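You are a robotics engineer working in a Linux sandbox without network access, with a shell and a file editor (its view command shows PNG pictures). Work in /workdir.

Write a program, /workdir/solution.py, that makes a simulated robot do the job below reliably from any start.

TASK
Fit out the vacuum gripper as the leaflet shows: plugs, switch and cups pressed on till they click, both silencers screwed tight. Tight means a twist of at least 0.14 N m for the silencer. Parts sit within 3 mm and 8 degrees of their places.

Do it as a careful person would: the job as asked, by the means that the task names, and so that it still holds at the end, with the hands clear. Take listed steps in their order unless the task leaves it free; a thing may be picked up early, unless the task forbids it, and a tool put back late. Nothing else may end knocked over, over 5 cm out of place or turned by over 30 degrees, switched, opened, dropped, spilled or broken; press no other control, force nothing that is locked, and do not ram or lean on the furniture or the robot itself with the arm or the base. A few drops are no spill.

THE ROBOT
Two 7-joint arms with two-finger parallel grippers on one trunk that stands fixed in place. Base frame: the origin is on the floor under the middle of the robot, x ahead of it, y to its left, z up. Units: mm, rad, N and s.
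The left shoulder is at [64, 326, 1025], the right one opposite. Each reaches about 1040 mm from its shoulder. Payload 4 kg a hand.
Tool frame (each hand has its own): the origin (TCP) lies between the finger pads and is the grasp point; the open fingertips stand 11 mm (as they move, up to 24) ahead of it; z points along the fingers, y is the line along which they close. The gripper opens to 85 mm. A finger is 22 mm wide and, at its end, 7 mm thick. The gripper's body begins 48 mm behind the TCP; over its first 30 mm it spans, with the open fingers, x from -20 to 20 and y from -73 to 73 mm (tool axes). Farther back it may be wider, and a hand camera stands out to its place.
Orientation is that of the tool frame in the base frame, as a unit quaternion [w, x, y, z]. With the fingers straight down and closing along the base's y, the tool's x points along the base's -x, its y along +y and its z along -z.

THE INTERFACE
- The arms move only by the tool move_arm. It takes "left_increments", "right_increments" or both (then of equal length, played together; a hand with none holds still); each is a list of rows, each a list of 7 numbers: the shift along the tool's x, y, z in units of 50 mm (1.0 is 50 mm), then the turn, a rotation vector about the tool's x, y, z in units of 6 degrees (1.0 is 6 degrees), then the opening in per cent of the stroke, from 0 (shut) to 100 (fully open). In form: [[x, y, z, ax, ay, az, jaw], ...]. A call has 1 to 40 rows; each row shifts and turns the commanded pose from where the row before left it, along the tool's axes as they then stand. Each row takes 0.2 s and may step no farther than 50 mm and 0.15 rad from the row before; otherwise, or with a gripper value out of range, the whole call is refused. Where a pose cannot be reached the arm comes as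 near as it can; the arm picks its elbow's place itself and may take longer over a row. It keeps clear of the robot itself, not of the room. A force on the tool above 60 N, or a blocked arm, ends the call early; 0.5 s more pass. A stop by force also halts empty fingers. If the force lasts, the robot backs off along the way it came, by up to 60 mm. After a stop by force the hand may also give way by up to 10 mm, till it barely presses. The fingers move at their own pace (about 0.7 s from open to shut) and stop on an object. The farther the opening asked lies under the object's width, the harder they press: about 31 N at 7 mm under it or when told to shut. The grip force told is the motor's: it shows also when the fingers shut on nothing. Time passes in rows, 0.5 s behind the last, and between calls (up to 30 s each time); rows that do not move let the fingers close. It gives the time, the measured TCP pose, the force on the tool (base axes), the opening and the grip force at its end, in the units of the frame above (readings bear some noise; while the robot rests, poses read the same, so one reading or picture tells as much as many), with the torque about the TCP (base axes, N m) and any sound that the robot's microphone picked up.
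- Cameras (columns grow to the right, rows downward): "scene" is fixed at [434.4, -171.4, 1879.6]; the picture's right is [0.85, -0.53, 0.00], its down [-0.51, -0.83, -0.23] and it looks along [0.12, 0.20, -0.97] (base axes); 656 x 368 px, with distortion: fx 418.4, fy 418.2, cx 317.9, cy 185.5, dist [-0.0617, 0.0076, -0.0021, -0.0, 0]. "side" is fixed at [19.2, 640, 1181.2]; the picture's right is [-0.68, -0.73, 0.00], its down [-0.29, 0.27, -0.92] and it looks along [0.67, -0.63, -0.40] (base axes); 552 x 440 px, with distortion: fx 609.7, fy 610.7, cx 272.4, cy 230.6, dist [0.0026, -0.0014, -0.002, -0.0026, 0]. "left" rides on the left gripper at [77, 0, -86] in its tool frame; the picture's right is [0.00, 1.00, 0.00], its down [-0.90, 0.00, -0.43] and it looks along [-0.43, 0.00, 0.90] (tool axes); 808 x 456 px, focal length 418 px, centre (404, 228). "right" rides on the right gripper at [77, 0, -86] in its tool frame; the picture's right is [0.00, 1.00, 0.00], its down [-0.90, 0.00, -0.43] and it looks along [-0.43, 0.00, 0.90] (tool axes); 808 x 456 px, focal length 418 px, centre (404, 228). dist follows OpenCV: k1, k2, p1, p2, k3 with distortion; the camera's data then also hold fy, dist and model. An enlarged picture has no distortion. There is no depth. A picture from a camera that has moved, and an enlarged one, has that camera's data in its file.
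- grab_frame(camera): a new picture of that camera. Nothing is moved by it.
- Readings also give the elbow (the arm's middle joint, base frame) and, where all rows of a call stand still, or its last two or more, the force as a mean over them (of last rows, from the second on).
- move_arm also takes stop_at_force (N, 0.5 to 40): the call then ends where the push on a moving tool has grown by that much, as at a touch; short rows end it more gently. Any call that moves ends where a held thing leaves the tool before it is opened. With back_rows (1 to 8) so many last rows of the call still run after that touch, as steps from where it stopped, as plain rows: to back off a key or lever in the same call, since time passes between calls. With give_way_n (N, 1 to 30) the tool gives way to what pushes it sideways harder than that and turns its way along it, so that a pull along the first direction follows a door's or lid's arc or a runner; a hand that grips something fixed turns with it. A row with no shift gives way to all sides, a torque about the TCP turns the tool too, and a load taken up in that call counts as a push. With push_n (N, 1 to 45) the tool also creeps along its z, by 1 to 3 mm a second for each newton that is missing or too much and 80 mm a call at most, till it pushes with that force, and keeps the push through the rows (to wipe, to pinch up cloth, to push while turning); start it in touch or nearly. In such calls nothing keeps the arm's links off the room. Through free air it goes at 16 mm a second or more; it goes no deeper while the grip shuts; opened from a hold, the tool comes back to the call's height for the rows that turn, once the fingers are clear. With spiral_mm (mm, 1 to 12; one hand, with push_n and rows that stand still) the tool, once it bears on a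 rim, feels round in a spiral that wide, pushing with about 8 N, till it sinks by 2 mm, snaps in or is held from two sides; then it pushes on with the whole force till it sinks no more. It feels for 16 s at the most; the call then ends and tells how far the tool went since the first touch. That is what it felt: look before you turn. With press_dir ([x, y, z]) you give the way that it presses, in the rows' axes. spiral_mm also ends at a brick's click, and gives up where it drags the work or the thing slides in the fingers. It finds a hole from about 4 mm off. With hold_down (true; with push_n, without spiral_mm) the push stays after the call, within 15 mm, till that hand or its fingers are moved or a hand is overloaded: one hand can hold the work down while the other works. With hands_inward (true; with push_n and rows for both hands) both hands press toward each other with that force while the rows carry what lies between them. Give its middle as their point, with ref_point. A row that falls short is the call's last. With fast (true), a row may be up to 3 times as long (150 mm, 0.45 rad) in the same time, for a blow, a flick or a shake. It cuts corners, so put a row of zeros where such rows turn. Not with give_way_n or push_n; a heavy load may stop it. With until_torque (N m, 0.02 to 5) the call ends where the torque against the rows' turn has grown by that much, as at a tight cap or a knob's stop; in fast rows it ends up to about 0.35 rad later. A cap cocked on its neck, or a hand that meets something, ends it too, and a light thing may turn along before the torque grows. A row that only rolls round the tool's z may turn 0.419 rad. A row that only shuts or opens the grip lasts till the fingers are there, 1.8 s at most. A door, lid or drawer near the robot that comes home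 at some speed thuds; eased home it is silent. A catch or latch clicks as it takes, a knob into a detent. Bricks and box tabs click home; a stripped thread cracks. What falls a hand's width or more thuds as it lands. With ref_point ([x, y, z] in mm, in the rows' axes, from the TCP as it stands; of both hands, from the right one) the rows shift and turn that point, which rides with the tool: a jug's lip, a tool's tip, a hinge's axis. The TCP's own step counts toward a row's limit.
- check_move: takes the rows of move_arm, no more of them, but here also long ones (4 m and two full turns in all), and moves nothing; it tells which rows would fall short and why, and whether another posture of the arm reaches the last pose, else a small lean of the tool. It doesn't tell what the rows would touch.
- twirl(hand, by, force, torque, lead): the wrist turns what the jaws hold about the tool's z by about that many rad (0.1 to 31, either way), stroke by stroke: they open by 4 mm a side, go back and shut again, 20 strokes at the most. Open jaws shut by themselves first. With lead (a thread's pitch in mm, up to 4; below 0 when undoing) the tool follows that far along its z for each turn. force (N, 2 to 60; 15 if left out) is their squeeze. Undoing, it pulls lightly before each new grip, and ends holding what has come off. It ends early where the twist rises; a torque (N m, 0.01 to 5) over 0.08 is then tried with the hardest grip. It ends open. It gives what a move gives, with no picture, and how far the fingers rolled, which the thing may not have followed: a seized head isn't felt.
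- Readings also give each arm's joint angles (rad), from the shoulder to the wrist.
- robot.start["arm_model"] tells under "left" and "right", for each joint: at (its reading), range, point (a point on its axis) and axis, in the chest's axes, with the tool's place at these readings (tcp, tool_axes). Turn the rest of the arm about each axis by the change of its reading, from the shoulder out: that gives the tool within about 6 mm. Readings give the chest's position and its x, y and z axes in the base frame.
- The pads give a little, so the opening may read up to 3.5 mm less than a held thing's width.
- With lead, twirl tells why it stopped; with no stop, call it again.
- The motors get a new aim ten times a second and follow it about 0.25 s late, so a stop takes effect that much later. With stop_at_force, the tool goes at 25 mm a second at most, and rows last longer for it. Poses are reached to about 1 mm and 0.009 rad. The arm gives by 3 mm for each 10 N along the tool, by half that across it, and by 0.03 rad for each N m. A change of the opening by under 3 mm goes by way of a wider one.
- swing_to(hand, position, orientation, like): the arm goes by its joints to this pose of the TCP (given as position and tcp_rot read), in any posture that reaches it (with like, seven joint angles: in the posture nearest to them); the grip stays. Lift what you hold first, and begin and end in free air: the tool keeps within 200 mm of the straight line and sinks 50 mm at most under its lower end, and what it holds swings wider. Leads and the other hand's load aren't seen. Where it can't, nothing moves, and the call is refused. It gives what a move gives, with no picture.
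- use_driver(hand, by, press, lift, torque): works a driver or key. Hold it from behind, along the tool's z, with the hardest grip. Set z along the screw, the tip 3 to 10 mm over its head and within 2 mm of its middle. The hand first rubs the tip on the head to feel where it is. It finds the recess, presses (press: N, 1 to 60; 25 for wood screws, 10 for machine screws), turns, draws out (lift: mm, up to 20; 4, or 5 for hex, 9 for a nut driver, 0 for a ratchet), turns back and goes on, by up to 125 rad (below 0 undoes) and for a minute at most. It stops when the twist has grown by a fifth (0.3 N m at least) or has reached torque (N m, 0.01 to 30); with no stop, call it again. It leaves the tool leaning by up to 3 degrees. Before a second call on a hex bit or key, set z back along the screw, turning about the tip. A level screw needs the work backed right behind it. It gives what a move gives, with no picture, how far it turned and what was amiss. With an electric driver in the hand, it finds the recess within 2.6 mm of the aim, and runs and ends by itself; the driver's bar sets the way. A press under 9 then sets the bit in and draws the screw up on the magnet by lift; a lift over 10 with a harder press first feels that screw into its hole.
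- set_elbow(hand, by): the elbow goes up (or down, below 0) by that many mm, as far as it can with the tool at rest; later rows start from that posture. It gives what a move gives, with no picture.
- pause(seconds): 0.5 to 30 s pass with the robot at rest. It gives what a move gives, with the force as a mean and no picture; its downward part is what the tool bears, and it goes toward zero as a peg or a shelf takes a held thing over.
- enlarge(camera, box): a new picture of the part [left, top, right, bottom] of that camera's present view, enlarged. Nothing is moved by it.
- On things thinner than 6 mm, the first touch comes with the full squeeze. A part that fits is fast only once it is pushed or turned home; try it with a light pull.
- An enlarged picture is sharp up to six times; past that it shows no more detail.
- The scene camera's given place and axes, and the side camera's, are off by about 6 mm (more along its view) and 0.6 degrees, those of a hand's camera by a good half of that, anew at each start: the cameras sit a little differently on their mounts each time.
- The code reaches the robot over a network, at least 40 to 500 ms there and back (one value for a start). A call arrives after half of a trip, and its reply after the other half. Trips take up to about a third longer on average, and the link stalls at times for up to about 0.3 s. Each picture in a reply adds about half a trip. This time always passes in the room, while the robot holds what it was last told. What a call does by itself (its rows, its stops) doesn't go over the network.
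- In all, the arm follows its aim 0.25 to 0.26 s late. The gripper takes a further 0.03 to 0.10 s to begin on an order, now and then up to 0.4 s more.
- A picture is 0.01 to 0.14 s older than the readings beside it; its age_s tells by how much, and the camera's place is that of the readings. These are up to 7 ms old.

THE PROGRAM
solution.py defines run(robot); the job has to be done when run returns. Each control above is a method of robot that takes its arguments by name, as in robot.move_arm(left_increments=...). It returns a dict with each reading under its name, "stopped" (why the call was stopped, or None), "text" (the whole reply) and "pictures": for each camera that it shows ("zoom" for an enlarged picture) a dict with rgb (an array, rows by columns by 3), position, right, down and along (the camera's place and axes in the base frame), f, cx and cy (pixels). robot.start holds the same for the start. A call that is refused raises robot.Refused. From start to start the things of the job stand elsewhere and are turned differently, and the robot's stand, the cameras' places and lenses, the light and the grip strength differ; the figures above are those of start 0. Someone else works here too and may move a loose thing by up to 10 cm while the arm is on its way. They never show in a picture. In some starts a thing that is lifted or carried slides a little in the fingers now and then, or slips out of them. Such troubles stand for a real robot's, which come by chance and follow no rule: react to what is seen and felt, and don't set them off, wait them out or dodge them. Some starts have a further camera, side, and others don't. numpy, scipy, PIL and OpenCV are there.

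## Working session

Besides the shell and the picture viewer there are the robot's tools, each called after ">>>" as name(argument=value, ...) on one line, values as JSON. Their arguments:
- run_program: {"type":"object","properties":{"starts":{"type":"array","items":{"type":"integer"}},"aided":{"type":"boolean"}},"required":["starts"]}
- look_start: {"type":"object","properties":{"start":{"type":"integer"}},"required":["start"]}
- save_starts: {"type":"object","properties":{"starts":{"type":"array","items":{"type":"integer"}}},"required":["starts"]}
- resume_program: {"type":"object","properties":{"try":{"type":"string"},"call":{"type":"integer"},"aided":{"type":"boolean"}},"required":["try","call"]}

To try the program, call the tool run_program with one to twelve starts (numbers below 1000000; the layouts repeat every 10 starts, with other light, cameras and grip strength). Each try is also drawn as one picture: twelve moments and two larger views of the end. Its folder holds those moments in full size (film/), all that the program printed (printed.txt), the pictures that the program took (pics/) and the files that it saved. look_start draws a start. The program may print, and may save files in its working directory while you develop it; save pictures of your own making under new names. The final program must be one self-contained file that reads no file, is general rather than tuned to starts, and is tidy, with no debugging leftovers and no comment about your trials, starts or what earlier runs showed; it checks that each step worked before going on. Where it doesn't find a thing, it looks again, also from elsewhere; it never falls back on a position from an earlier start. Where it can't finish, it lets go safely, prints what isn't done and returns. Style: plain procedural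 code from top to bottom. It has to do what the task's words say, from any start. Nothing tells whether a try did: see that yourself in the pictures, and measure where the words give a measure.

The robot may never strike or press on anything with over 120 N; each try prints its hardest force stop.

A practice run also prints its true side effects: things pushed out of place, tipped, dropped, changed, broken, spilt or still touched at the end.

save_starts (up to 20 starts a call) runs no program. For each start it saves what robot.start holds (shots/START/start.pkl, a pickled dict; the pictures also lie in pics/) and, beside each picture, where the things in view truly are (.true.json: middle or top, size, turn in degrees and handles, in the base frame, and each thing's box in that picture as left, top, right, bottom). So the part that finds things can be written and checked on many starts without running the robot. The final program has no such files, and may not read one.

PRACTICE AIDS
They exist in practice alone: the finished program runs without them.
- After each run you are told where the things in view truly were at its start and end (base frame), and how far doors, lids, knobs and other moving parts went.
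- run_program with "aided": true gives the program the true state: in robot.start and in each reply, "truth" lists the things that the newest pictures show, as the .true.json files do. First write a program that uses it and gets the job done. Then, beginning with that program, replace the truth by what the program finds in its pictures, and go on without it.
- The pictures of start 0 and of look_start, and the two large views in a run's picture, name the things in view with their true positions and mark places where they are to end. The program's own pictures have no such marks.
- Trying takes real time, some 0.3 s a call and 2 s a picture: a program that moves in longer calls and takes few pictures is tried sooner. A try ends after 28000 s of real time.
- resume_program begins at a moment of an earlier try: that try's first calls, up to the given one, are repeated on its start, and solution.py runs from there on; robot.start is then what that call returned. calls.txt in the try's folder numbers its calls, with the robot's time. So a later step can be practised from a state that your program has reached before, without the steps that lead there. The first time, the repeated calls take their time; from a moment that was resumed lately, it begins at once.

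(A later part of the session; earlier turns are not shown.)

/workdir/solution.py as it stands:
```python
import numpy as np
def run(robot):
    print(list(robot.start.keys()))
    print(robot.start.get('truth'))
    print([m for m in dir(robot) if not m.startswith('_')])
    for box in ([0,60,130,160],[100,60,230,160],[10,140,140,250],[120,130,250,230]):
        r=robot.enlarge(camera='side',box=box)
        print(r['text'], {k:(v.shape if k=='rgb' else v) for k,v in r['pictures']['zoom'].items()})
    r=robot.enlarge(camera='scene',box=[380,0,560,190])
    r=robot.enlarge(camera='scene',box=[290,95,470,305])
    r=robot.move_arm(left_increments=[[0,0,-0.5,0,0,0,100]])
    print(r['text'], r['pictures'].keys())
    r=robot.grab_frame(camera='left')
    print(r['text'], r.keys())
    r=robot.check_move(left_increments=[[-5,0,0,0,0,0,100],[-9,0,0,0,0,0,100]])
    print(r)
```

```bash
cd /workdir; ls runs/003_start0 runs/003_start0/*/; cat runs/003_start0/calls.txt; cut -c1-1500 runs/003_start0/printed.txt
```

```text
runs/003_start0:
calls.txt
film
film.png
pics
printed.txt
solution.py

runs/003_start0/film/:
00_0s.png
01_0s.png
02_0s.png
03_0s.png
04_0s.png
05_0s.png
06_3s.png
07_3s.png
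08_3s.png
09_3s.png
10_3s.png
11_3s.png

runs/003_start0/pics/:
000_left.json
000_left.png
000_right.json
000_right.png
000_scene.json
000_scene.png
000_side.json
000_side.png
001_zoom.json
001_zoom.png
002_zoom.json
002_zoom.png
003_zoom.json
003_zoom.png
004_zoom.json
004_zoom.png
005_zoom.json
005_zoom.png
006_zoom.json
006_zoom.png
008_left.json
008_left.png
1 0.1 s enlarge
2 0.6 s enlarge
3 0.8 s enlarge
4 1.1 s enlarge
5 1.4 s enlarge
6 1.7 s enlarge
7 2.7 s move_arm
8 2.8 s grab_frame
9 3.1 s check_move
['stopped', 'text', 't', 'left_position', 'left_tcp_rot', 'left_ft_force', 'left_wrist_torque', 'left_opening', 'left_finger_force', 'left_joint angles', 'left_elbow', 'right_position', 'right_tcp_rot', 'right_ft_force', 'right_wrist_torque', 'right_opening', 'right_finger_force', 'right_joint angles', 'right_elbow', 'chest position', 'chest axes', 'truth', 'pictures', 'arm_model']
[{'name': 'spacer sleeve', 'centre': [688.0, 297.0, 755.0], 'size': [21.0, 21.0, 30.0], 'yaw': 65.0, 'tilt': 0, 'foot_top_z': [740.0, 770.0]}, {'name': 'spacer sleeve', 'centre': [630.0, 328.0, 755.0], 'size': [21.0, 21.0, 30.0], 'yaw': 55.0, 'tilt': 0, 'foot_top_z': [740.0, 770.0]}, {'name': 'spacer sleeve', 'centre': [607.0, -173.0, 755.0], 'size': [21.0, 21.0, 30.0], 'yaw': 137.0, 'tilt': 0, 'foot_top_z': [740.0, 770.0]}, {'name': 'spacer sleeve', 'centre': [516.0, 10.0, 755.0], 'size': [21.0, 21.0, 30.0], 'yaw': -23.0, 'tilt': 0, 'foot_top_z': [740.0, 770.0]}, {'name': 'pump cartridge', 'centre': [581.0, 74.0, 766.0], 'size': [14.0, 14.0, 52.0], 'yaw': 176.0, 'tilt': 0, 'foot_top_z': [740.0, 792.0]}, {'name': 'locating pin', 'centre': [848.0, 184.0, 763.0], 'size': [12.0, 12.0, 46.0], 'yaw': 99.0, 'tilt': 0, 'foot_top_z': [740.0, 786.0]}, {'name': 'pump cartridge', 'centre': [588.0,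 268.0, 766.0], 'size': [14.0, 14.0, 52.0], 'yaw': 94.0, 'tilt': 0, 'foot_top_z': [740.0, 792.0]}, {'name': 'locating pin', 'centre': [593.0, 8.0, 763.0], 'size': [12.0, 12.0, 46.0], 'yaw': -176.0, 'tilt': 0, 'foot_top_z': [740.0, 786.0]}, {'name': 'suction cup', 'centre': [579.0, 202.0, 757.0], 'size': [39.0, 39.0, 34.0], 'yaw': 97.0, 'tilt': 0, 'foot_top_z': [740.0, 774.0]}, {'name': 'suction cup', 'centre': [533.0, 308.0, 757.0], 'size': [39.0, 39.0, 34.0], 'yaw': -68.0, 'tilt': 0, 'foot_top_z': [740.0, 774.0]}, {'name': 'suction cup', 'centre': [554.0, -262.0, 757.0], 'size': [39.0, 39.0, 3
['Refused', 'start']
4.27 times; it has an f, cx and cy of its own {'position': array([  19.2,  640. , 1181.2]), 'right': array([-0.6841, -0.7294,  0.    ]), 'down': array([-0.2893,  0.2713, -0.918 ]), 'along': array([ 0.6696, -0.628 , -0.3966]), 'f': 2601.7, 'cx': 1157.1, 'cy': 732.7, 'age_s': 0.043, 'rgb': (443, 552, 3)}
4.26 times; it has an f, cx and cy of its own {'position': array([  19.2,  640. , 1181.2]), 'right': array([-0.6841, -0.7294,  0.    ]), 'down': array([-0.2893,  0.2713, -0.918 ]), 'along': array([ 0.6696, -0.628 , -0.3966]), 'f': 2596.6, 'cx': 731.8, 'cy': 732.7, 'age_s': 0.044, 'rgb': (443, 552, 3)}
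4.03 times; it has an f, cx and cy of its own {'position': array([  19.2,  640. , 1181.2]), 'right': array([-0.6841, -0.7294,  0.    ]), 'down': array([-0.2893,  0.2713, -0.918 ]), 'along': array([ 0.6696, -0.628 , -0.3966]), 'f': 2459.4, 'cx': 1069.4, 'cy': 363.8, 'age_s': 0.048, 'rgb': (443, 552, 3)}
4.25 times; it has an f, cx and cy of its own {'position': array([  19.2,  640. , 1181.2]), 'right': array([-0.6841, -0.7294,  0.    ]), 'down': array([-0.2893,  0.2713, -0.918 ]), 'along': array([ 0.6696, -0.628 , -0.3966]), 'f': 2593.4, 'cx': 646.9, 'cy': 435.8, 'age_s': 0.039, 'rgb': (443, 552, 3)}
t: 2.7
left_position: [456.1, 294.6, 1065.2]
left_tcp_rot: [0.001, 0.0, 1.0, 0.0]
left_ft_force: [-0.3, -0.2, -0.7]
left_wrist_torque: [-0.05, 0.0, 0.0]
left_opening: 85.3
left_finger_force: 0.1
left_joint angles: [2.306, -0.78, 1.368, 1.581, 0.768, 1.703, 2.253]
left_elbow: [262.4, 539.7, 1331.5]
right_position: [439.0, -136.5, 1048.7]
right_tcp_rot: [0.0, 0.0, 1.0, 0.0]
right_ft_force: [-0.4, -0.4, -0.3]
right_wrist_torque: [0.01, 0.01, 0.01]
right_opening: 85.2
right_finger_force: 0.0
right_joint angles: [-0.021, 0.367, -0.703, 1.491, 0.239, 1.37, 2.443]
right_elbow: [207.2, -338.7, 1416.5]
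left joints allow a turn about the tool's z of: [1.047, -6.109]
chest position: [-0.1, 0.0, 1024.9]
chest axes: [[1.0, 0.0, 0.0], [0.0, 1.0, 0.0], [0.0, 0.0, 1.0]] dict_keys([])
taken dict_keys(['stopped', 'text', 'taken', 'truth', 'pictures'])
{'stopped': None, 'text': 'left hand would fall short: row 1, 2 (row 1: joint 1, 6 at its end (1 is at the shoulder); short by 5.0 mm and 0.0 rad; no clear posture reaches the last pose from here)', 'left hand would fall short': 'row 1, 2 (row 1: joint 1, 6 at its end (1 is at the shoulder); short by 5.0 mm and 0.0 rad; no clear posture reaches the last pose from here)', 'truth': [{'name': 'spacer sleeve', 'centre': [688.0, 297.0, 755.0], 'size': [21.0, 21.0, 30.0], 'yaw': 65.0, 'tilt': 0, 'foot_top_z': [740.0, 770.0]}, {'name': 'spacer sleeve', 'centre': [630.0, 328.0, 755.0], 'size': [21.0, 21.0, 30.0], 'yaw': 55.0, 'tilt': 0, 'foot_top_z': [740.0, 770.0]}, {'name': 'spacer sleeve', 'centre': [607.0, -173.0, 755.0], 'size': [21.0, 21.0, 30.0], 'yaw': 137.0, 'tilt': 0, 'foot_top_z': [740.0, 770.0]}, {'name': 'spacer sleeve', 'centre': [516.0, 10.0, 755.0], 'size': [21.0, 21.0, 30.0], 'yaw': -23.0, 'tilt': 0, 'foot_top_z': [740.0, 770.0]}, {'name': 'pump cartridge', 'centre': [581.0, 74.0, 766.0], 'size': [14.0, 14.0, 52.0], 'yaw': 176.0, 'tilt': 0, 'foot_top_z': [740.0, 792.0]}, {'name': 'locating pin', 'centre': [848.0, 184.0, 763.0], 'size': [12.0, 12.0, 46.0], 'yaw': 99.0, 'tilt': 0, 'foot_top_z': [740.0, 786.0]}, {'name': 'pump cartridge', 'centre': [588.0, 268.0, 766.0], 'size': [14.0, 14.0, 52.0], 'yaw': 94.0, 'tilt': 0, 'foot_top_z': [740.0, 792.0]}, {'name': 'locating pin', 'centre': [593.0, 8.0, 763.0], 'size': [12.0, 12.0, 46.0], 'yaw': -176.0, 'tilt': 0, 'foot_top
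```

View /workdir/runs/003_start0/film.png

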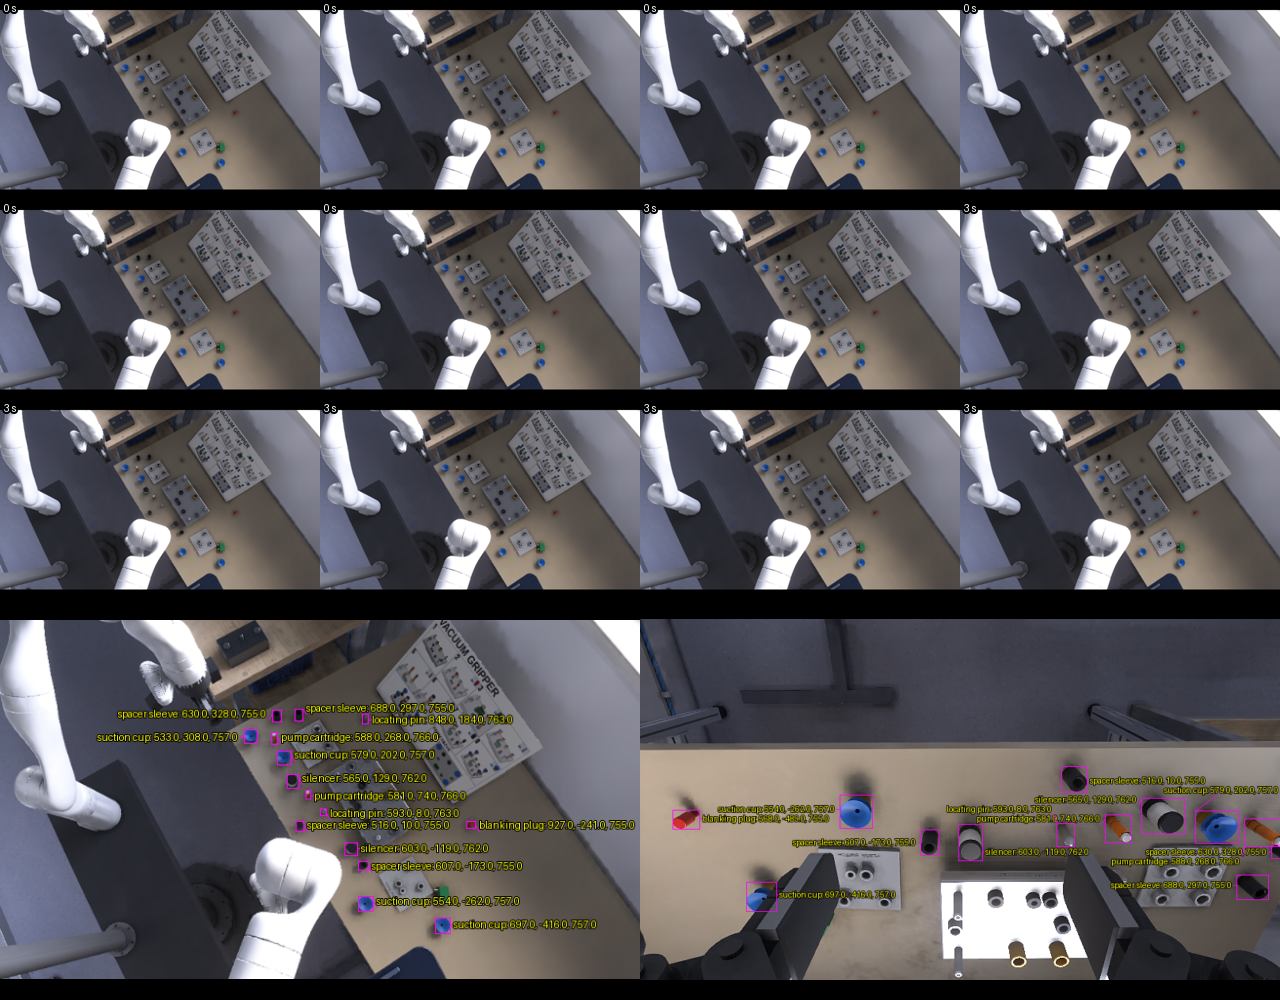

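```bash
cd /workdir; python3 -c "
import cv2, numpy as np
p='runs/003_start0/pics/'
ims=[cv2.imread(p+f'00{i}_zoom.png') for i in range(1,7)]
print([i.shape for i in ims])
cv2.imwrite('w/a.png',np.vstack([np.hstack(ims[0:2]),np.hstack(ims[2:4])]))
cv2.imwrite('w/b.png',np.hstack(ims[4:6]) if ims[4].shape[0]==ims[5].shape[0] else np.vstack(ims[4:6]))
"
```

```text
[(443, 552, 3), (443, 552, 3), (443, 552, 3), (443, 552, 3), (373, 656, 3), (373, 656, 3)]
```

View /workdir/w/a.png

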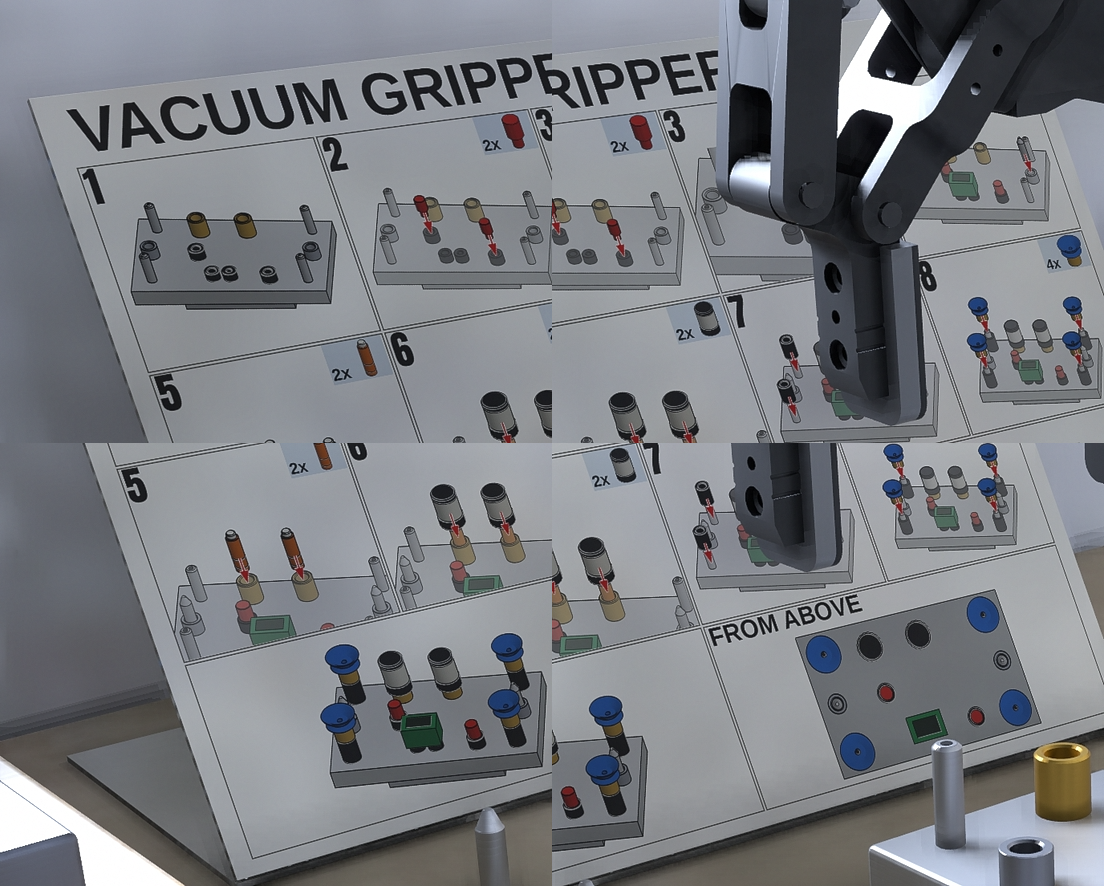

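View /workdir/w/b.png

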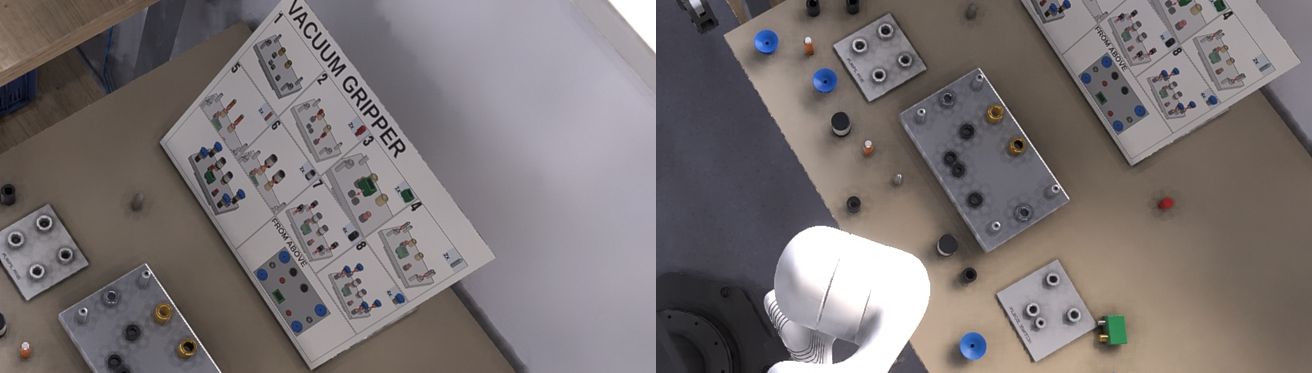

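```bash
cd /workdir; cat > dev.py <<'EOF'
import numpy as np, pickle, cv2
from scipy.spatial.transform import Rotation as Rot
DOWN=np.diag([-1.,1,-1])
def Rz(a): return Rot.from_rotvec([0,0,a]).as_matrix()
def Ry(a): return Rot.from_rotvec([0,a,0]).as_matrix()
def Rx(a): return Rot.from_rotvec([a,0,0]).as_matrix()
class S: pass
def init(robot):
    S.robot=robot; S.r=dict(robot.start); S.n=0; S.log=[]
    S.jaw={h:min(100,S.r[h+'_opening']/0.85) for h in('left','right')}
def note(r):
    S.r.update(r); return r
def pose(h):
    q=S.r[h+'_tcp_rot']
    return np.array(S.r[h+'_position'],float), Rot.from_quat([q[1],q[2],q[3],q[0]]).as_matrix()
def rows_to(p0,R0,p1,R1,jaw,step=40,astep=0.14):
    rv=Rot.from_matrix(R0.T@R1).as_rotvec()
    n=int(max(1,np.ceil(np.linalg.norm(p1-p0)/step),np.ceil(np.linalg.norm(rv)/astep)))
    rows=[];R=R0
    for i in range(n):
        rows.append([*map(float,R.T@(p1-p0)/n/50),*map(float,rv/n/np.radians(6)),float(jaw)])
        R=R@Rot.from_rotvec(rv/n).as_matrix()
    return rows
def go(h,p,R=None,jaw=None,step=40,still=1,**kw):
    p0,R0=pose(h)
    if R is None:R=R0
    if jaw is not None:S.jaw[h]=jaw
    rows=rows_to(p0,R0,np.array(p,float),R,S.jaw[h],step)+[[0]*6+[float(S.jaw[h])]]*still
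    for i in range(0,len(rows),40):
        r=note(S.robot.move_arm(**{h+'_increments':rows[i:i+40]},**kw))
    p1,R1=pose(h)
    print('go',h,np.round(p,1),'err',np.round(p1-p,1),np.round(Rot.from_matrix(R.T@R1).as_rotvec(),4),'F',r[h+'_ft_force'],'open',r[h+'_opening'],r[h+'_finger_force'],'stop',r['stopped'],'t',r['t'],'q',r[h+'_joint angles'])
    return r
def shot(cam,box=None,tag=''):
    r=S.robot.grab_frame(camera=cam) if box is None else S.robot.enlarge(camera=cam,box=[int(b) for b in box])
    pic=dict(r['pictures'][cam if box is None else 'zoom'])
    pic['tag']=tag; pic['cam']=cam
    if cam in('left','right'): pic['tool']=pose(cam); pic['opening']=S.r[cam+'_opening']
    S.log.append(pic)
    return pic
def proj(pic,P):
    d=np.array(P,float)-pic['position']
    z=d@pic['along']
    return np.stack([pic['cx']+pic['f']*(d@pic['right'])/z,pic['cy']+pic['f']*(d@pic['down'])/z],-1)
def zoom_at(cam,base,P,mag=6,tag=''):
    u,v=proj(base,P); H,W=base['rgb'].shape[:2]
    w,h=W/mag/2,H/mag/2
    u=np.clip(u,w,W-w);v=np.clip(v,h,H-h)
    return shot(cam,[u-w,v-h,u+w,v+h],tag)
def save(name='log.pkl'):
    pickle.dump(S.log,open(name,'wb'))
EOF
cat > ex.py <<'EOF'
def run(robot):
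    init(robot)
    side=robot.start['pictures']['side']
    for P in ([533,308,757],[630,328,755],[588,268,766],[565,129,762],[593,8,763],[927,-241,755],[690,-350,755]):
        zoom_at('side',side,P)
    go('left',[450,350,1100])
    for a in (0,np.pi/2,-np.pi/2):
        R=Rz(a)@DOWN
        go('right',np.array([700,-10,900])+R[:,0]*10,R)
        b=shot('right')
    go('right',[700,-10,900],DOWN)
    b=shot('right')
    shot('right',[204,60,604,290])
    go('right',[660,-310,860],DOWN)
    shot('right')
    go('right',[860,-50,1100],DOWN@Ry(np.radians(-55)))
    shot('right')
    save()
EOF
cat dev.py ex.py > solution.py
```

```text
(no output)
```

>>> run_program(starts=[0])

```text
start 0: the program ran to its end; ended at 24 s after 21 calls; force stops 0; side effects: none; picture: runs/004_start0/film.png
truly, at the start (base frame, mm): spacer sleeve middle [688.0, 297.0, 755.0], turned 65.0 degrees; spacer sleeve middle [630.0, 328.0, 755.0], turned 55.0 degrees; spacer sleeve middle [607.0, -173.0, 755.0], turned 137.0 degrees; spacer sleeve middle [516.0, 10.0, 755.0], turned -23.0 degrees; pump cartridge middle [581.0, 74.0, 766.0], turned 176.0 degrees; locating pin middle [848.0, 184.0, 763.0], turned 99.0 degrees; pump cartridge middle [588.0, 268.0, 766.0], turned 94.0 degrees; locating pin middle [593.0, 8.0, 763.0], turned -176.0 degrees; suction cup middle [579.0, 202.0, 757.0], turned 97.0 degrees; suction cup middle [533.0, 308.0, 757.0], turned -68.0 degrees; suction cup middle [554.0, -262.0, 757.0], turned -148.0 degrees; suction cup middle [697.0, -416.0, 757.0], turned -175.0 degrees; silencer middle [565.0, 129.0, 762.0], turned -55.0 degrees; blanking plug middle [927.0, -241.0, 755.0], turned -15.0 degrees; silencer middle [603.0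, -119.0, 762.0], turned 178.0 degrees; blanking plug middle [568.0, -489.0, 755.0], turned 109.0 degrees
truly, at the end (base frame, mm): spacer sleeve middle [688.0, 297.0, 755.0], turned 65.0 degrees; spacer sleeve middle [630.0, 328.0, 755.0], turned 55.0 degrees; spacer sleeve middle [607.0, -173.0, 755.0], turned 137.0 degrees; spacer sleeve middle [516.0, 10.0, 755.0], turned -23.0 degrees; pump cartridge middle [581.0, 74.0, 766.0], turned 176.0 degrees; locating pin middle [848.0, 184.0, 763.0], turned 99.0 degrees; pump cartridge middle [588.0, 268.0, 766.0], turned 94.0 degrees; locating pin middle [593.0, 8.0, 763.0], turned -176.0 degrees; suction cup middle [579.0, 202.0, 757.0], turned 97.0 degrees; suction cup middle [533.0, 308.0, 757.0], turned -68.0 degrees; suction cup middle [554.0, -262.0, 757.0], turned -148.0 degrees; suction cup middle [697.0, -416.0, 757.0], turned -175.0 degrees; silencer middle [565.0, 129.0, 762.0], turned -55.0 degrees; blanking plug middle [927.0, -241.0, 755.0], turned -15.0 degrees; silencer middle [603.0, -119.0, 762.0], turned 178.0 degrees; vacuum switch middle [744.0, -352.0, 754.0], turned 61.0 degrees
go left [ 450  350 1100] err [0.5 1.1 0.9] [0.002 0.    0.   ] F [-0.2, -0.4, -0.4] open 85.3 0.1 stop None t 3.5 q [2.173, -0.775, 1.29, 1.501, 0.766, 1.815, 2.386]
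go right [690. -10. 900.] err [-0.1 -1.3 -0.1] [0. 0. 0.] F [0.2, -0.1, -0.3] open 85.2 0.0 stop None t 6.3 q [0.419, 1.237, -0.515, 0.23, 0.489, 1.703, 2.609]
go right [700. -20. 900.] err [-6.7  7.   0.2] [-0.003  -0.003   1.1007] F [-0.3, 0.2, 0.1] open 85.2 0.1 stop None t 8.5 q [0.403, 1.288, -0.995, 0.175, 0.956, 1.752, 3.058]
go right [700.   0. 900.] err [-3.9 -4.  -1.3] [-0.0086 -0.     -0.5486] F [-0.8, -0.2, -0.1] open 85.2 0.0 stop None t 13.1 q [0.475, 1.332, -1.175, 0.021, 1.171, 1.792, 1.625]
go right [700 -10 900] err [-2.1 -0.3 -0.4] [-0.004 -0.006  0.   ] F [-0.5, -0.1, -0.5] open 85.2 0.0 stop None t 16.8 q [0.471, 1.335, -1.573, 0.019, 1.567, 1.801, 2.649]
go right [ 660 -310  860] err [-0.3  0.5  1.6] [0.002 0.002 0.004] F [0.4, 0.0, 0.0] open 85.2 0.0 stop None t 20.2 q [-0.428, 1.398, -1.709, 1.129, 1.471, 1.772, 2.414]
go right [ 860  -50 1100] err [ 0.6 -0.2 -0.3] [-0.001   0.0013 -0.0062] F [-0.1, -0.9, -0.1] open 85.2 0.0 stop None t 23.8 q [0.093, 1.175, -1.573, 0.866, 2.063, 1.281, 2.135]
```

```bash
cd /workdir; ls runs/004_start0 runs/004_start0/pics | head -50; cat > w/mont.py <<'EOF'
import cv2, numpy as np, sys
def mont(ims, cols, out, scale=1.0):
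    ims=[cv2.imread(i) if isinstance(i,str) else i for i in ims]
    if scale!=1: ims=[cv2.resize(i,None,fx=scale,fy=scale,interpolation=cv2.INTER_AREA if scale<1 else cv2.INTER_CUBIC) for i in ims]
    H=max(i.shape[0] for i in ims);W=max(i.shape[1] for i in ims)
    rows=-(-len(ims)//cols)
    o=np.zeros((rows*H,cols*W,3),np.uint8)
    for k,i in enumerate(ims): o[k//cols*H:k//cols*H+i.shape[0],k%cols*W:k%cols*W+i.shape[1]]=i
    cv2.imwrite(out,o)
if __name__=='__main__':
    mont(sys.argv[4:],int(sys.argv[2]),sys.argv[1],float(sys.argv[3]))
EOF
python3 w/mont.py w/a.png 3 1 runs/004_start0/pics/00[1-6]_zoom.png; python3 w/mont.py w/b.png 2 1 $(ls runs/004_start0/pics/0[12]*.png)
```

```text
runs/004_start0:
calls.txt
film
film.png
log.pkl
pics
printed.txt
solution.py

runs/004_start0/pics:
000_left.json
000_left.png
000_right.json
000_right.png
000_scene.json
000_scene.png
000_side.json
000_side.png
001_zoom.json
001_zoom.png
002_zoom.json
002_zoom.png
003_zoom.json
003_zoom.png
004_zoom.json
004_zoom.png
005_zoom.json
005_zoom.png
006_zoom.json
006_zoom.png
007_zoom.json
007_zoom.png
011_right.json
011_right.png
013_right.json
013_right.png
016_right.json
016_right.png
018_right.json
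018_right.png
019_zoom.json
019_zoom.png
022_right.json
022_right.png
024_right.json
024_right.png
```

View /workdir/w/a.png

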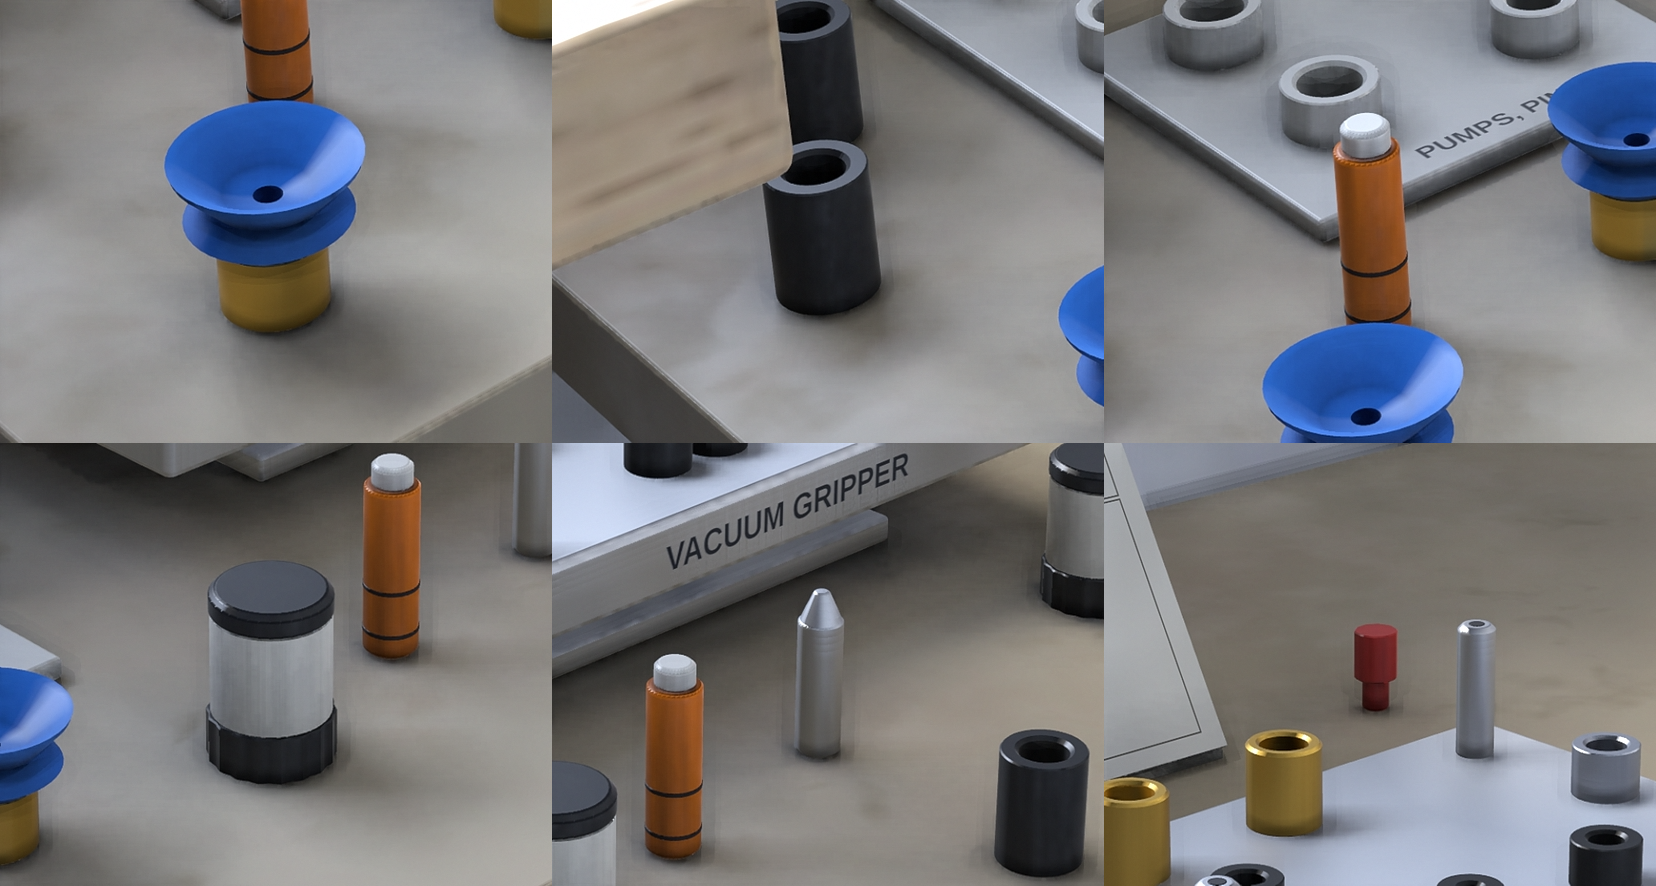

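View /workdir/w/b.png

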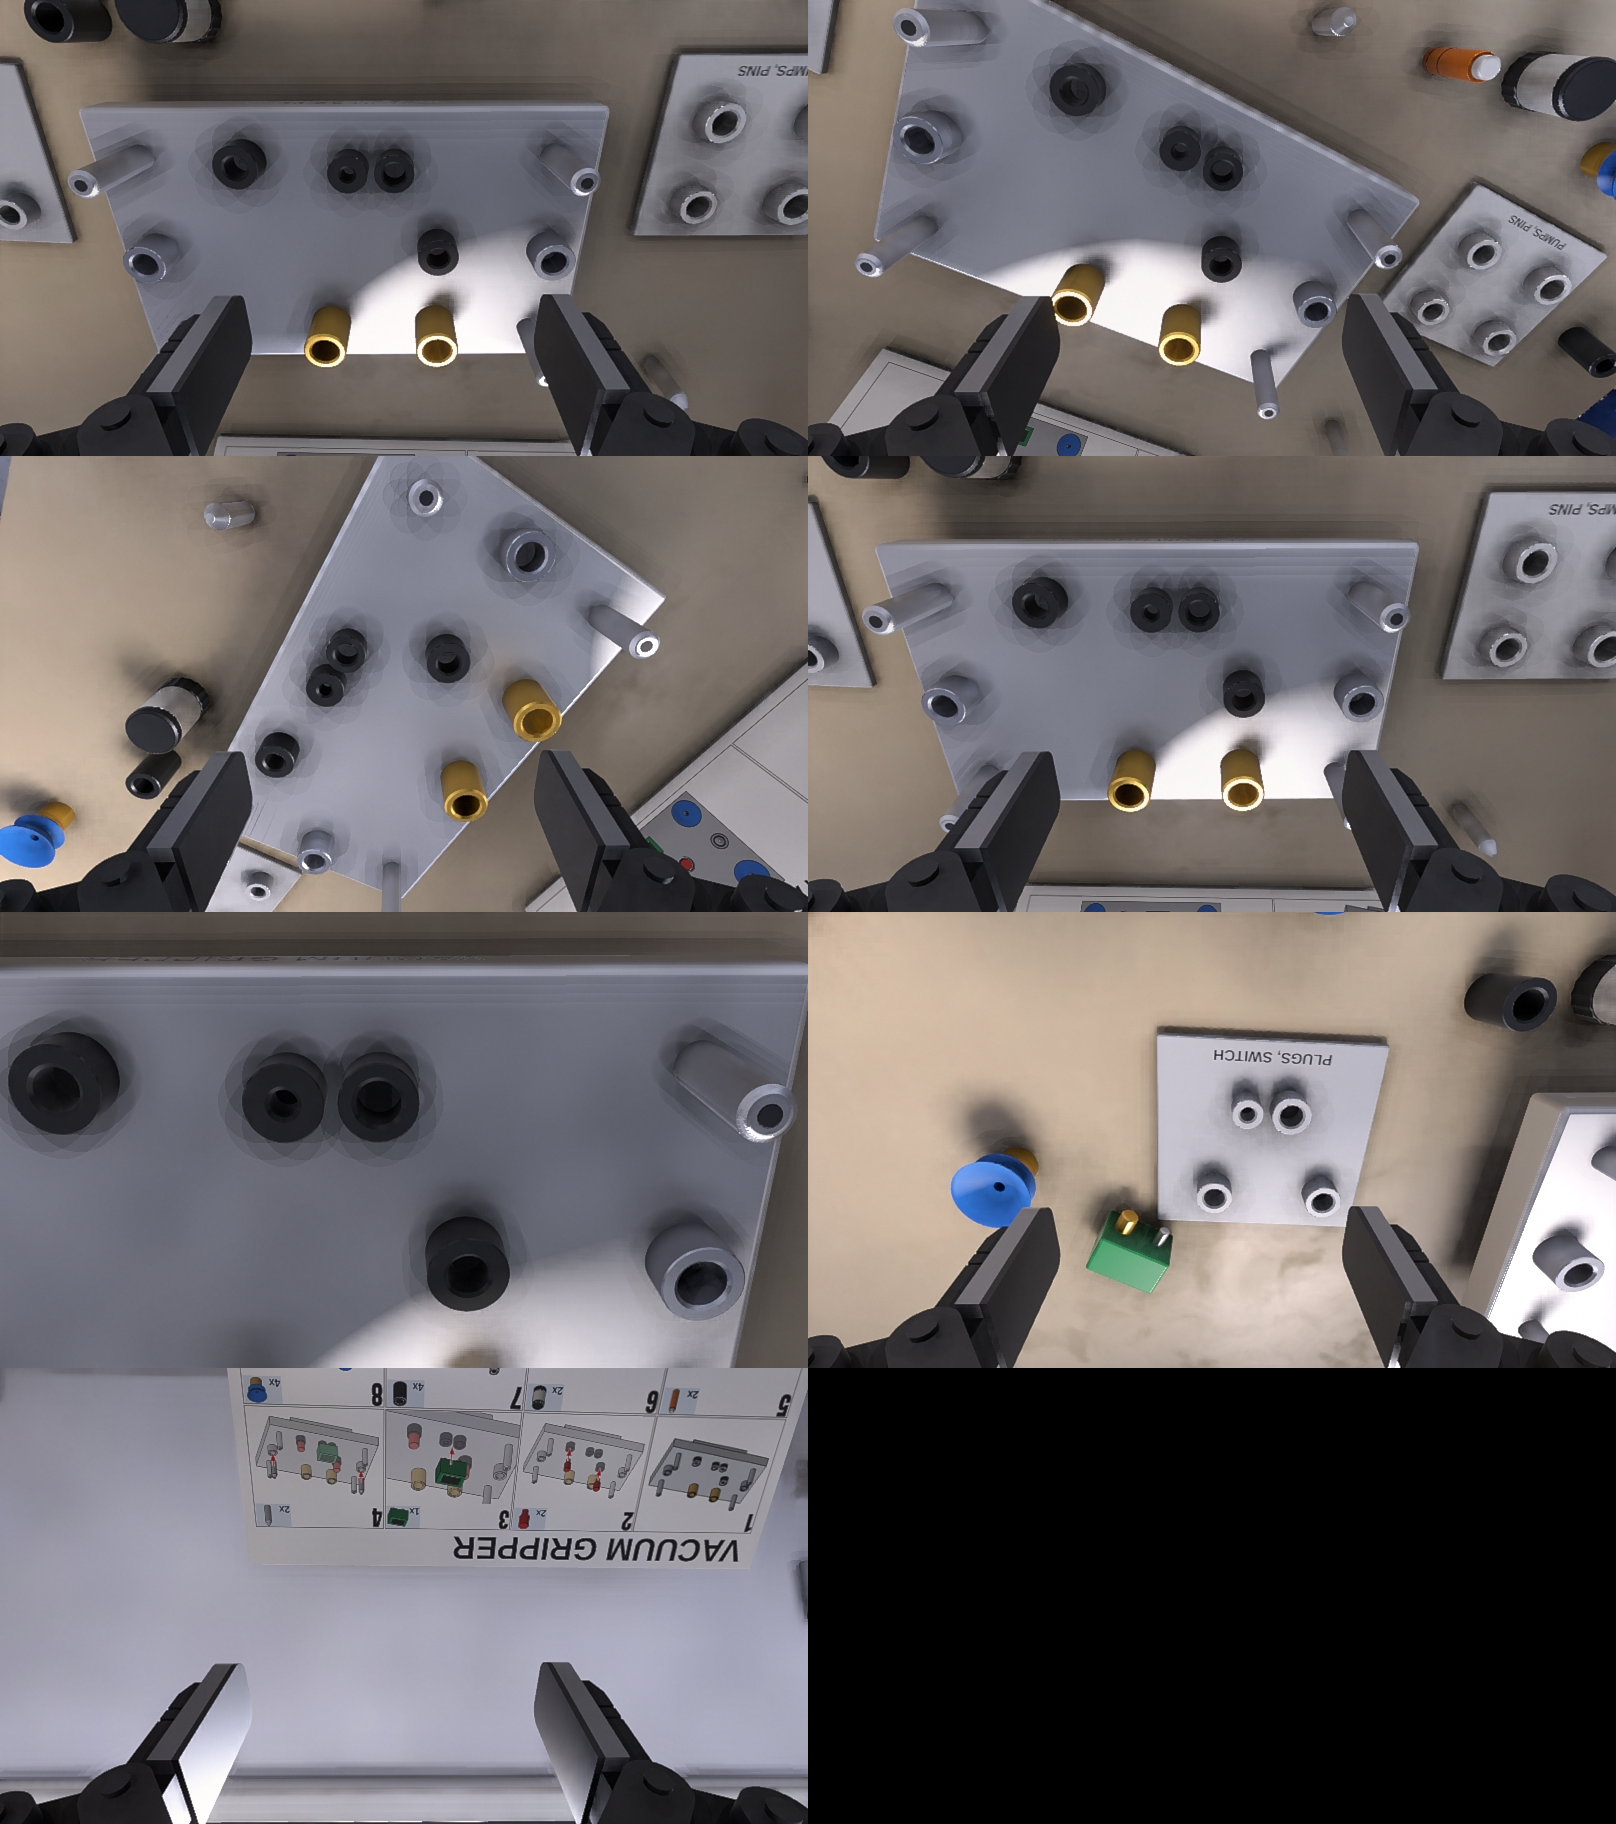

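```bash
cd /workdir; cat > w/tri.py <<'EOF'
import pickle,numpy as np,sys
sys.path.insert(0,'/workdir')
from dev import *
from scipy.optimize import least_squares
L=pickle.load(open('runs/004_start0/log.pkl','rb'))
V=[p for p in L if p['cam']=='right']
for p in V:
    t,R=p['tool']; print(np.round(R.T@(p['position']-t),2), np.round(R.T@p['along'],4),np.round(R.T@p['right'],4),p['f'],p['cx'],p['cy'])
obs={0:dict(pA=(84,183),pB=(586,183),bA=(146,262),bB=(553,261),g1=(236,165),ss=(347,173),sl=(395,171),g2=(438,255),rA=(325,350),rB=(437,349)),
1:dict(pA=(99,26),bA=(111,137),pC=(61,265),g1=(268,91),ss=(372,150),sl=(416,173),g2=(414,263),rA=(264,308),rB=(371,348),pD=(460,412),bB=(509,311),pB=(581,258)),
2:dict(pB=(426,42),bB=(528,99),pD=(646,190),sl=(347,194),ss=(324,233),g2=(448,205),rB=(538,264),rA=(465,348),g1=(276,302),bA=(315,404)),
3:dict(pA=(70,164),pB=(587,161),bA=(135,250),bB=(553,248),g1=(229,148),ss=(343,153),sl=(391,153),g2=(435,240),rA=(321,338),rB=(435,337),pC=(141,370))}
for v,o in obs.items():
    pass
names=sorted({k for o in obs.values() for k in o})
def res(x):
    dt=x[:3];dR=Rot.from_rotvec(x[3:6]).as_matrix();P=x[6:].reshape(-1,3);r=[]
    for v,o in obs.items():
        p=V[v];C=np.stack([p['right'],p['down'],p['along']],1)
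        for k,uv in o.items():
            d=(C@dR).T@(P[names.index(k)]-p['position']-C@dt)
            r+=list(np.array([p['cx'],p['cy']])+p['f']*d[:2]/d[2]-uv)
    return np.r_[r,dt/3,x[3:6]/0.006]
x=least_squares(res,np.r_[np.zeros(6),np.tile([720,0,790],len(names))]).x
print(x[:6],np.std(res(x)))
for k,p in zip(names,x[6:].reshape(-1,3)):print(k,np.round(p,1))
EOF
python3 w/tri.py
```

```text
[ 76.4   0.6 -86.8] [-0.4304 -0.0011  0.9026] [-5.e-04  1.e+00  1.e-03] 417.6 404.0 228.0
[ 76.12   0.69 -86.27] [-4.300e-01 -9.000e-04  9.028e-01] [-5.e-04  1.e+00  8.e-04] 417.6 404.0 228.0
[ 77.07   0.47 -86.58] [-4.300e-01  1.000e-04  9.028e-01] [-4.e-04  1.e+00 -3.e-04] 417.6 404.0 228.0
[ 76.18   0.45 -86.66] [-4.294e-01 -8.000e-04  9.031e-01] [1.e-04 1.e+00 9.e-04] 417.6 404.0 228.0
[ 76.08   0.45 -86.86] [-4.296e-01 -5.000e-04  9.030e-01] [-1.e-04  1.e+00  6.e-04] 828.0 404.0 333.1
[ 76.48   0.52 -86.65] [-4.307e-01 -6.000e-04  9.024e-01] [0.0022 1.     0.0017] 417.6 404.0 228.0
[ 76.54   0.66 -86.04] [-4.302e-01  5.000e-04  9.027e-01] [ 6.e-04  1.e+00 -3.e-04] 417.6 404.0 228.0
[3.15333312 0.54978419 0.2347108  0.00398924 0.00378108 0.0043167 ] 0.7045660427852706
bA [ 721.  -139.9  800.3]
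bB [719.7  68.6 803.2]
g1 [670.6 -84.7 798.5]
g2 [718.   10.3 799.4]
pA [ 670.4 -138.8  823.2]
pB [668.5  64.8 830.1]
pC [ 766.2 -130.1  835.9]
pD [772.6  64.9 829.6]
rA [767.2 -49.  813.7]
rB [768.8  10.6 811.6]
sl [674.3 -10.9 796.9]
ss [673.8 -33.6 799.2]
```

```bash
cd /workdir; cat > ex.py <<'EOF'
def look(h,target,direction,dist,flip=False):
    # camera looks along direction at target
    a=np.array(direction,float);a/=np.linalg.norm(a)
    yaw=np.arctan2(a[1],a[0]); off=np.arccos(-a[2])
    R=Rz(yaw)@DOWN@Ry(-(off-np.radians(25.5)))
    cam=np.array(target)-a*dist
    go(h,cam-R@np.array([77,0,-86.]),R,still=3)
    return shot(h)
def run(robot):
    init(robot)
    look('right',[550,-550,780],[0.3,-0.5,-0.6],550)
    look('right',[550,-550,780],[0.6,-0.1,-0.7],550)
    look('left',[750,350,780],[0.6,0.3,-0.7],550)
    look('left',[750,350,780],[0.6,-0.3,-0.7],500)
    go('left',[450,350,1100],DOWN)
    for d in ([0.5,0.3,-1],[1,0.6,-1],[1,0.0,-1],[0.6,0.8,-1]):
        b=look('right',[720,-35,800],d,260)
        for P in ([720,-100,800],[720,30,800]):
            zoom_at('right',b,P,2.2)
    for d in ([0.3,0,-1],[1,0.3,-0.9],[1,-0.5,-0.9]):
        b=look('right',[744,-352,754],d,200)
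        zoom_at('right',b,[744,-352,754],4)
    save()
EOF
cat dev.py ex.py > solution.py
```

```text
(no output)
```

>>> run_program(starts=[0])

```text
start 0: the program ran to its end; ended at 37 s after 34 calls; force stops 0; side effects: none; picture: runs/005_start0/film.png
truly, at the start (base frame, mm): spacer sleeve middle [688.0, 297.0, 755.0], turned 65.0 degrees; spacer sleeve middle [630.0, 328.0, 755.0], turned 55.0 degrees; spacer sleeve middle [607.0, -173.0, 755.0], turned 137.0 degrees; spacer sleeve middle [516.0, 10.0, 755.0], turned -23.0 degrees; pump cartridge middle [581.0, 74.0, 766.0], turned 176.0 degrees; locating pin middle [848.0, 184.0, 763.0], turned 99.0 degrees; pump cartridge middle [588.0, 268.0, 766.0], turned 94.0 degrees; locating pin middle [593.0, 8.0, 763.0], turned -176.0 degrees; suction cup middle [579.0, 202.0, 757.0], turned 97.0 degrees; suction cup middle [533.0, 308.0, 757.0], turned -68.0 degrees; suction cup middle [554.0, -262.0, 757.0], turned -148.0 degrees; suction cup middle [697.0, -416.0, 757.0], turned -175.0 degrees; silencer middle [565.0, 129.0, 762.0], turned -55.0 degrees; blanking plug middle [927.0, -241.0, 755.0], turned -15.0 degrees; silencer middle [603.0, -119.0, 762.0], turned 178.0 degrees; blanking plug middle [568.0, -489.0, 755.0], turned 109.0 degrees
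truly, at the end (base frame, mm): spacer sleeve middle [688.0, 297.0, 755.0], turned 65.0 degrees; spacer sleeve middle [630.0, 328.0, 755.0], turned 55.0 degrees; spacer sleeve middle [607.0, -173.0, 755.0], turned 137.0 degrees; spacer sleeve middle [516.0, 10.0, 755.0], turned -23.0 degrees; pump cartridge middle [581.0, 74.0, 766.0], turned 176.0 degrees; locating pin middle [848.0, 184.0, 763.0], turned 99.0 degrees; pump cartridge middle [588.0, 268.0, 766.0], turned 94.0 degrees; locating pin middle [593.0, 8.0, 763.0], turned -176.0 degrees; suction cup middle [579.0, 202.0, 757.0], turned 97.0 degrees; suction cup middle [533.0, 308.0, 757.0], turned -68.0 degrees; suction cup middle [554.0, -262.0, 757.0], turned -148.0 degrees; suction cup middle [697.0, -416.0, 757.0], turned -175.0 degrees; silencer middle [565.0, 129.0, 762.0], turned -55.0 degrees; blanking plug middle [927.0, -241.0, 755.0], turned -15.0 degrees; silencer middle [603.0, -119.0, 762.0], turned 178.0 degrees; vacuum switch middle [744.0, -352.0, 754.0], turned 61.0 degrees
go right [ 404.5 -307.5 1117.6] err [-0.3 -0.3  1.3] [-0.0011  0.0013  0.0023] F [0.3, 0.3, 0.2] open 85.2 0.1 stop None t 2.9 q [-0.141, 0.014, -0.49, 1.665, 0.33, 1.408, 1.716]
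go right [ 290.  -506.7 1132.8] err [-0.4 -0.1  0.7] [ 0.0054 -0.002  -0.0021] F [0.2, -0.1, -0.5] open 85.2 0.0 stop None t 6.2 q [0.691, -0.553, 0.791, 1.829, 0.415, 1.44, 3.056]
go left [ 499.2  224.6 1119.6] err [-1.   1.4  0.1] [0.0032 0.002  0.0036] F [-0.1, -0.4, 0.3] open 85.3 0.1 stop None t 8.8 q [2.512, -0.518, 1.546, 1.522, 0.831, 1.567, 1.752]
go left [ 530.1  460.  1083.5] err [ 0.4 -0.3  2. ] [-0.0032  0.0017 -0.0032] F [-1.0, -0.2, 0.6] open 85.3 0.0 stop None t 11.8 q [2.009, -1.101, 1.031, 1.494, 1.127, 1.772, 2.995]
go left [ 450  350 1100] err [-0.6 -0.8 -0.7] [ 0.    -0.004  0.004] F [0.5, 0.0, 0.0] open 85.3 0.0 stop None t 13.8 q [2.178, -0.791, 1.269, 1.511, 0.78, 1.822, 2.365]
go right [679.6 -59.2 945.3] err [-24.9 -29.4  12. ] [ 0.     -0.0153  0.0466] F [-0.5, -0.8, -0.3] open 85.2 0.1 stop None t 18.2 q [3.061, -1.136, 1.672, 0.965, 1.187, 1.644, 2.742]
go right [641.  -82.4 921.8] err [-0.2 -0.8  0. ] [ 0.0046 -0.0044  0.0034] F [-0.8, -0.2, -0.3] open 85.2 0.1 stop None t 21.0 q [2.81, -1.124, 1.628, 1.553, 1.398, 1.201, 2.424]
go right [637.4 -35.  928.5] err [ 1.5 -6.1  0.1] [-0.0223 -0.0054 -0.0591] F [-0.3, -0.1, 0.3] open 85.2 0.0 stop None t 23.6 q [3.061, -1.155, 1.623, 1.346, 1.475, 1.487, 1.936]
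go right [ 670.5 -101.   928.5] err [ 0.3 -0.5  0.1] [ 0.0007 -0.003  -0.001 ] F [0.6, -0.1, -0.4] open 85.2 0.1 stop None t 27.3 q [2.831, -1.307, 1.4, 1.278, 1.393, 1.464, 3.058]
go right [ 749.5 -352.   848.8] err [-8.2 21.6  7.3] [-0.0058 -0.0435 -0.0807] F [0.4, -1.0, -0.8] open 85.2 0.0 stop None t 31.1 q [2.997, -1.412, 1.429, 0.293, 1.634, 1.871, 3.063]
go right [ 699.6 -365.3  836.9] err [22.4 21.8 11.3] [0.0212 0.276  0.111 ] F [-0.2, -0.6, -0.1] open 85.2 0.2 stop stopped in row 4 (right hand): the arm was blocked (upper arm on something outside); the commanded pose is now the measured one t 33.7 q [2.632, -1.473, 1.344, 1.098, 1.634, 1.686, 2.731]
go right [ 700.  -330.   835.2] err [12.  -2.8 14.7] [-0.0788  0.1048 -0.2452] F [0.5, 0.6, -0.4] open 85.2 0.0 stop stopped in row 6 (right hand): the arm was blocked (upper arm on something outside); the commanded pose is now the measured one t 36.0 q [2.578, -1.463, 1.393, 1.435, 1.798, 1.614, 2.087]
```

```bash
cd /workdir; ls runs/005_start0/pics/*.png | tr '\n' ' '; python3 w/mont.py w/a.png 2 0.9 $(ls runs/005_start0/pics/*.png | grep -v 000_ | head -4)
```

```text
runs/005_start0/pics/000_left.png runs/005_start0/pics/000_right.png runs/005_start0/pics/000_scene.png runs/005_start0/pics/000_side.png runs/005_start0/pics/002_right.png runs/005_start0/pics/005_right.png runs/005_start0/pics/007_left.png runs/005_start0/pics/010_left.png runs/005_start0/pics/014_right.png runs/005_start0/pics/015_zoom.png runs/005_start0/pics/016_zoom.png runs/005_start0/pics/018_right.png runs/005_start0/pics/019_zoom.png runs/005_start0/pics/020_zoom.png runs/005_start0/pics/023_right.png runs/005_start0/pics/024_zoom.png runs/005_start0/pics/025_zoom.png runs/005_start0/pics/027_right.png runs/005_start0/pics/028_zoom.png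 runs/005_start0/pics/029_zoom.png runs/005_start0/pics/032_right.png runs/005_start0/pics/033_zoom.png runs/005_start0/pics/035_right.png runs/005_start0/pics/036_zoom.png runs/005_start0/pics/038_right.png runs/005_start0/pics/040_zoom.png 
```

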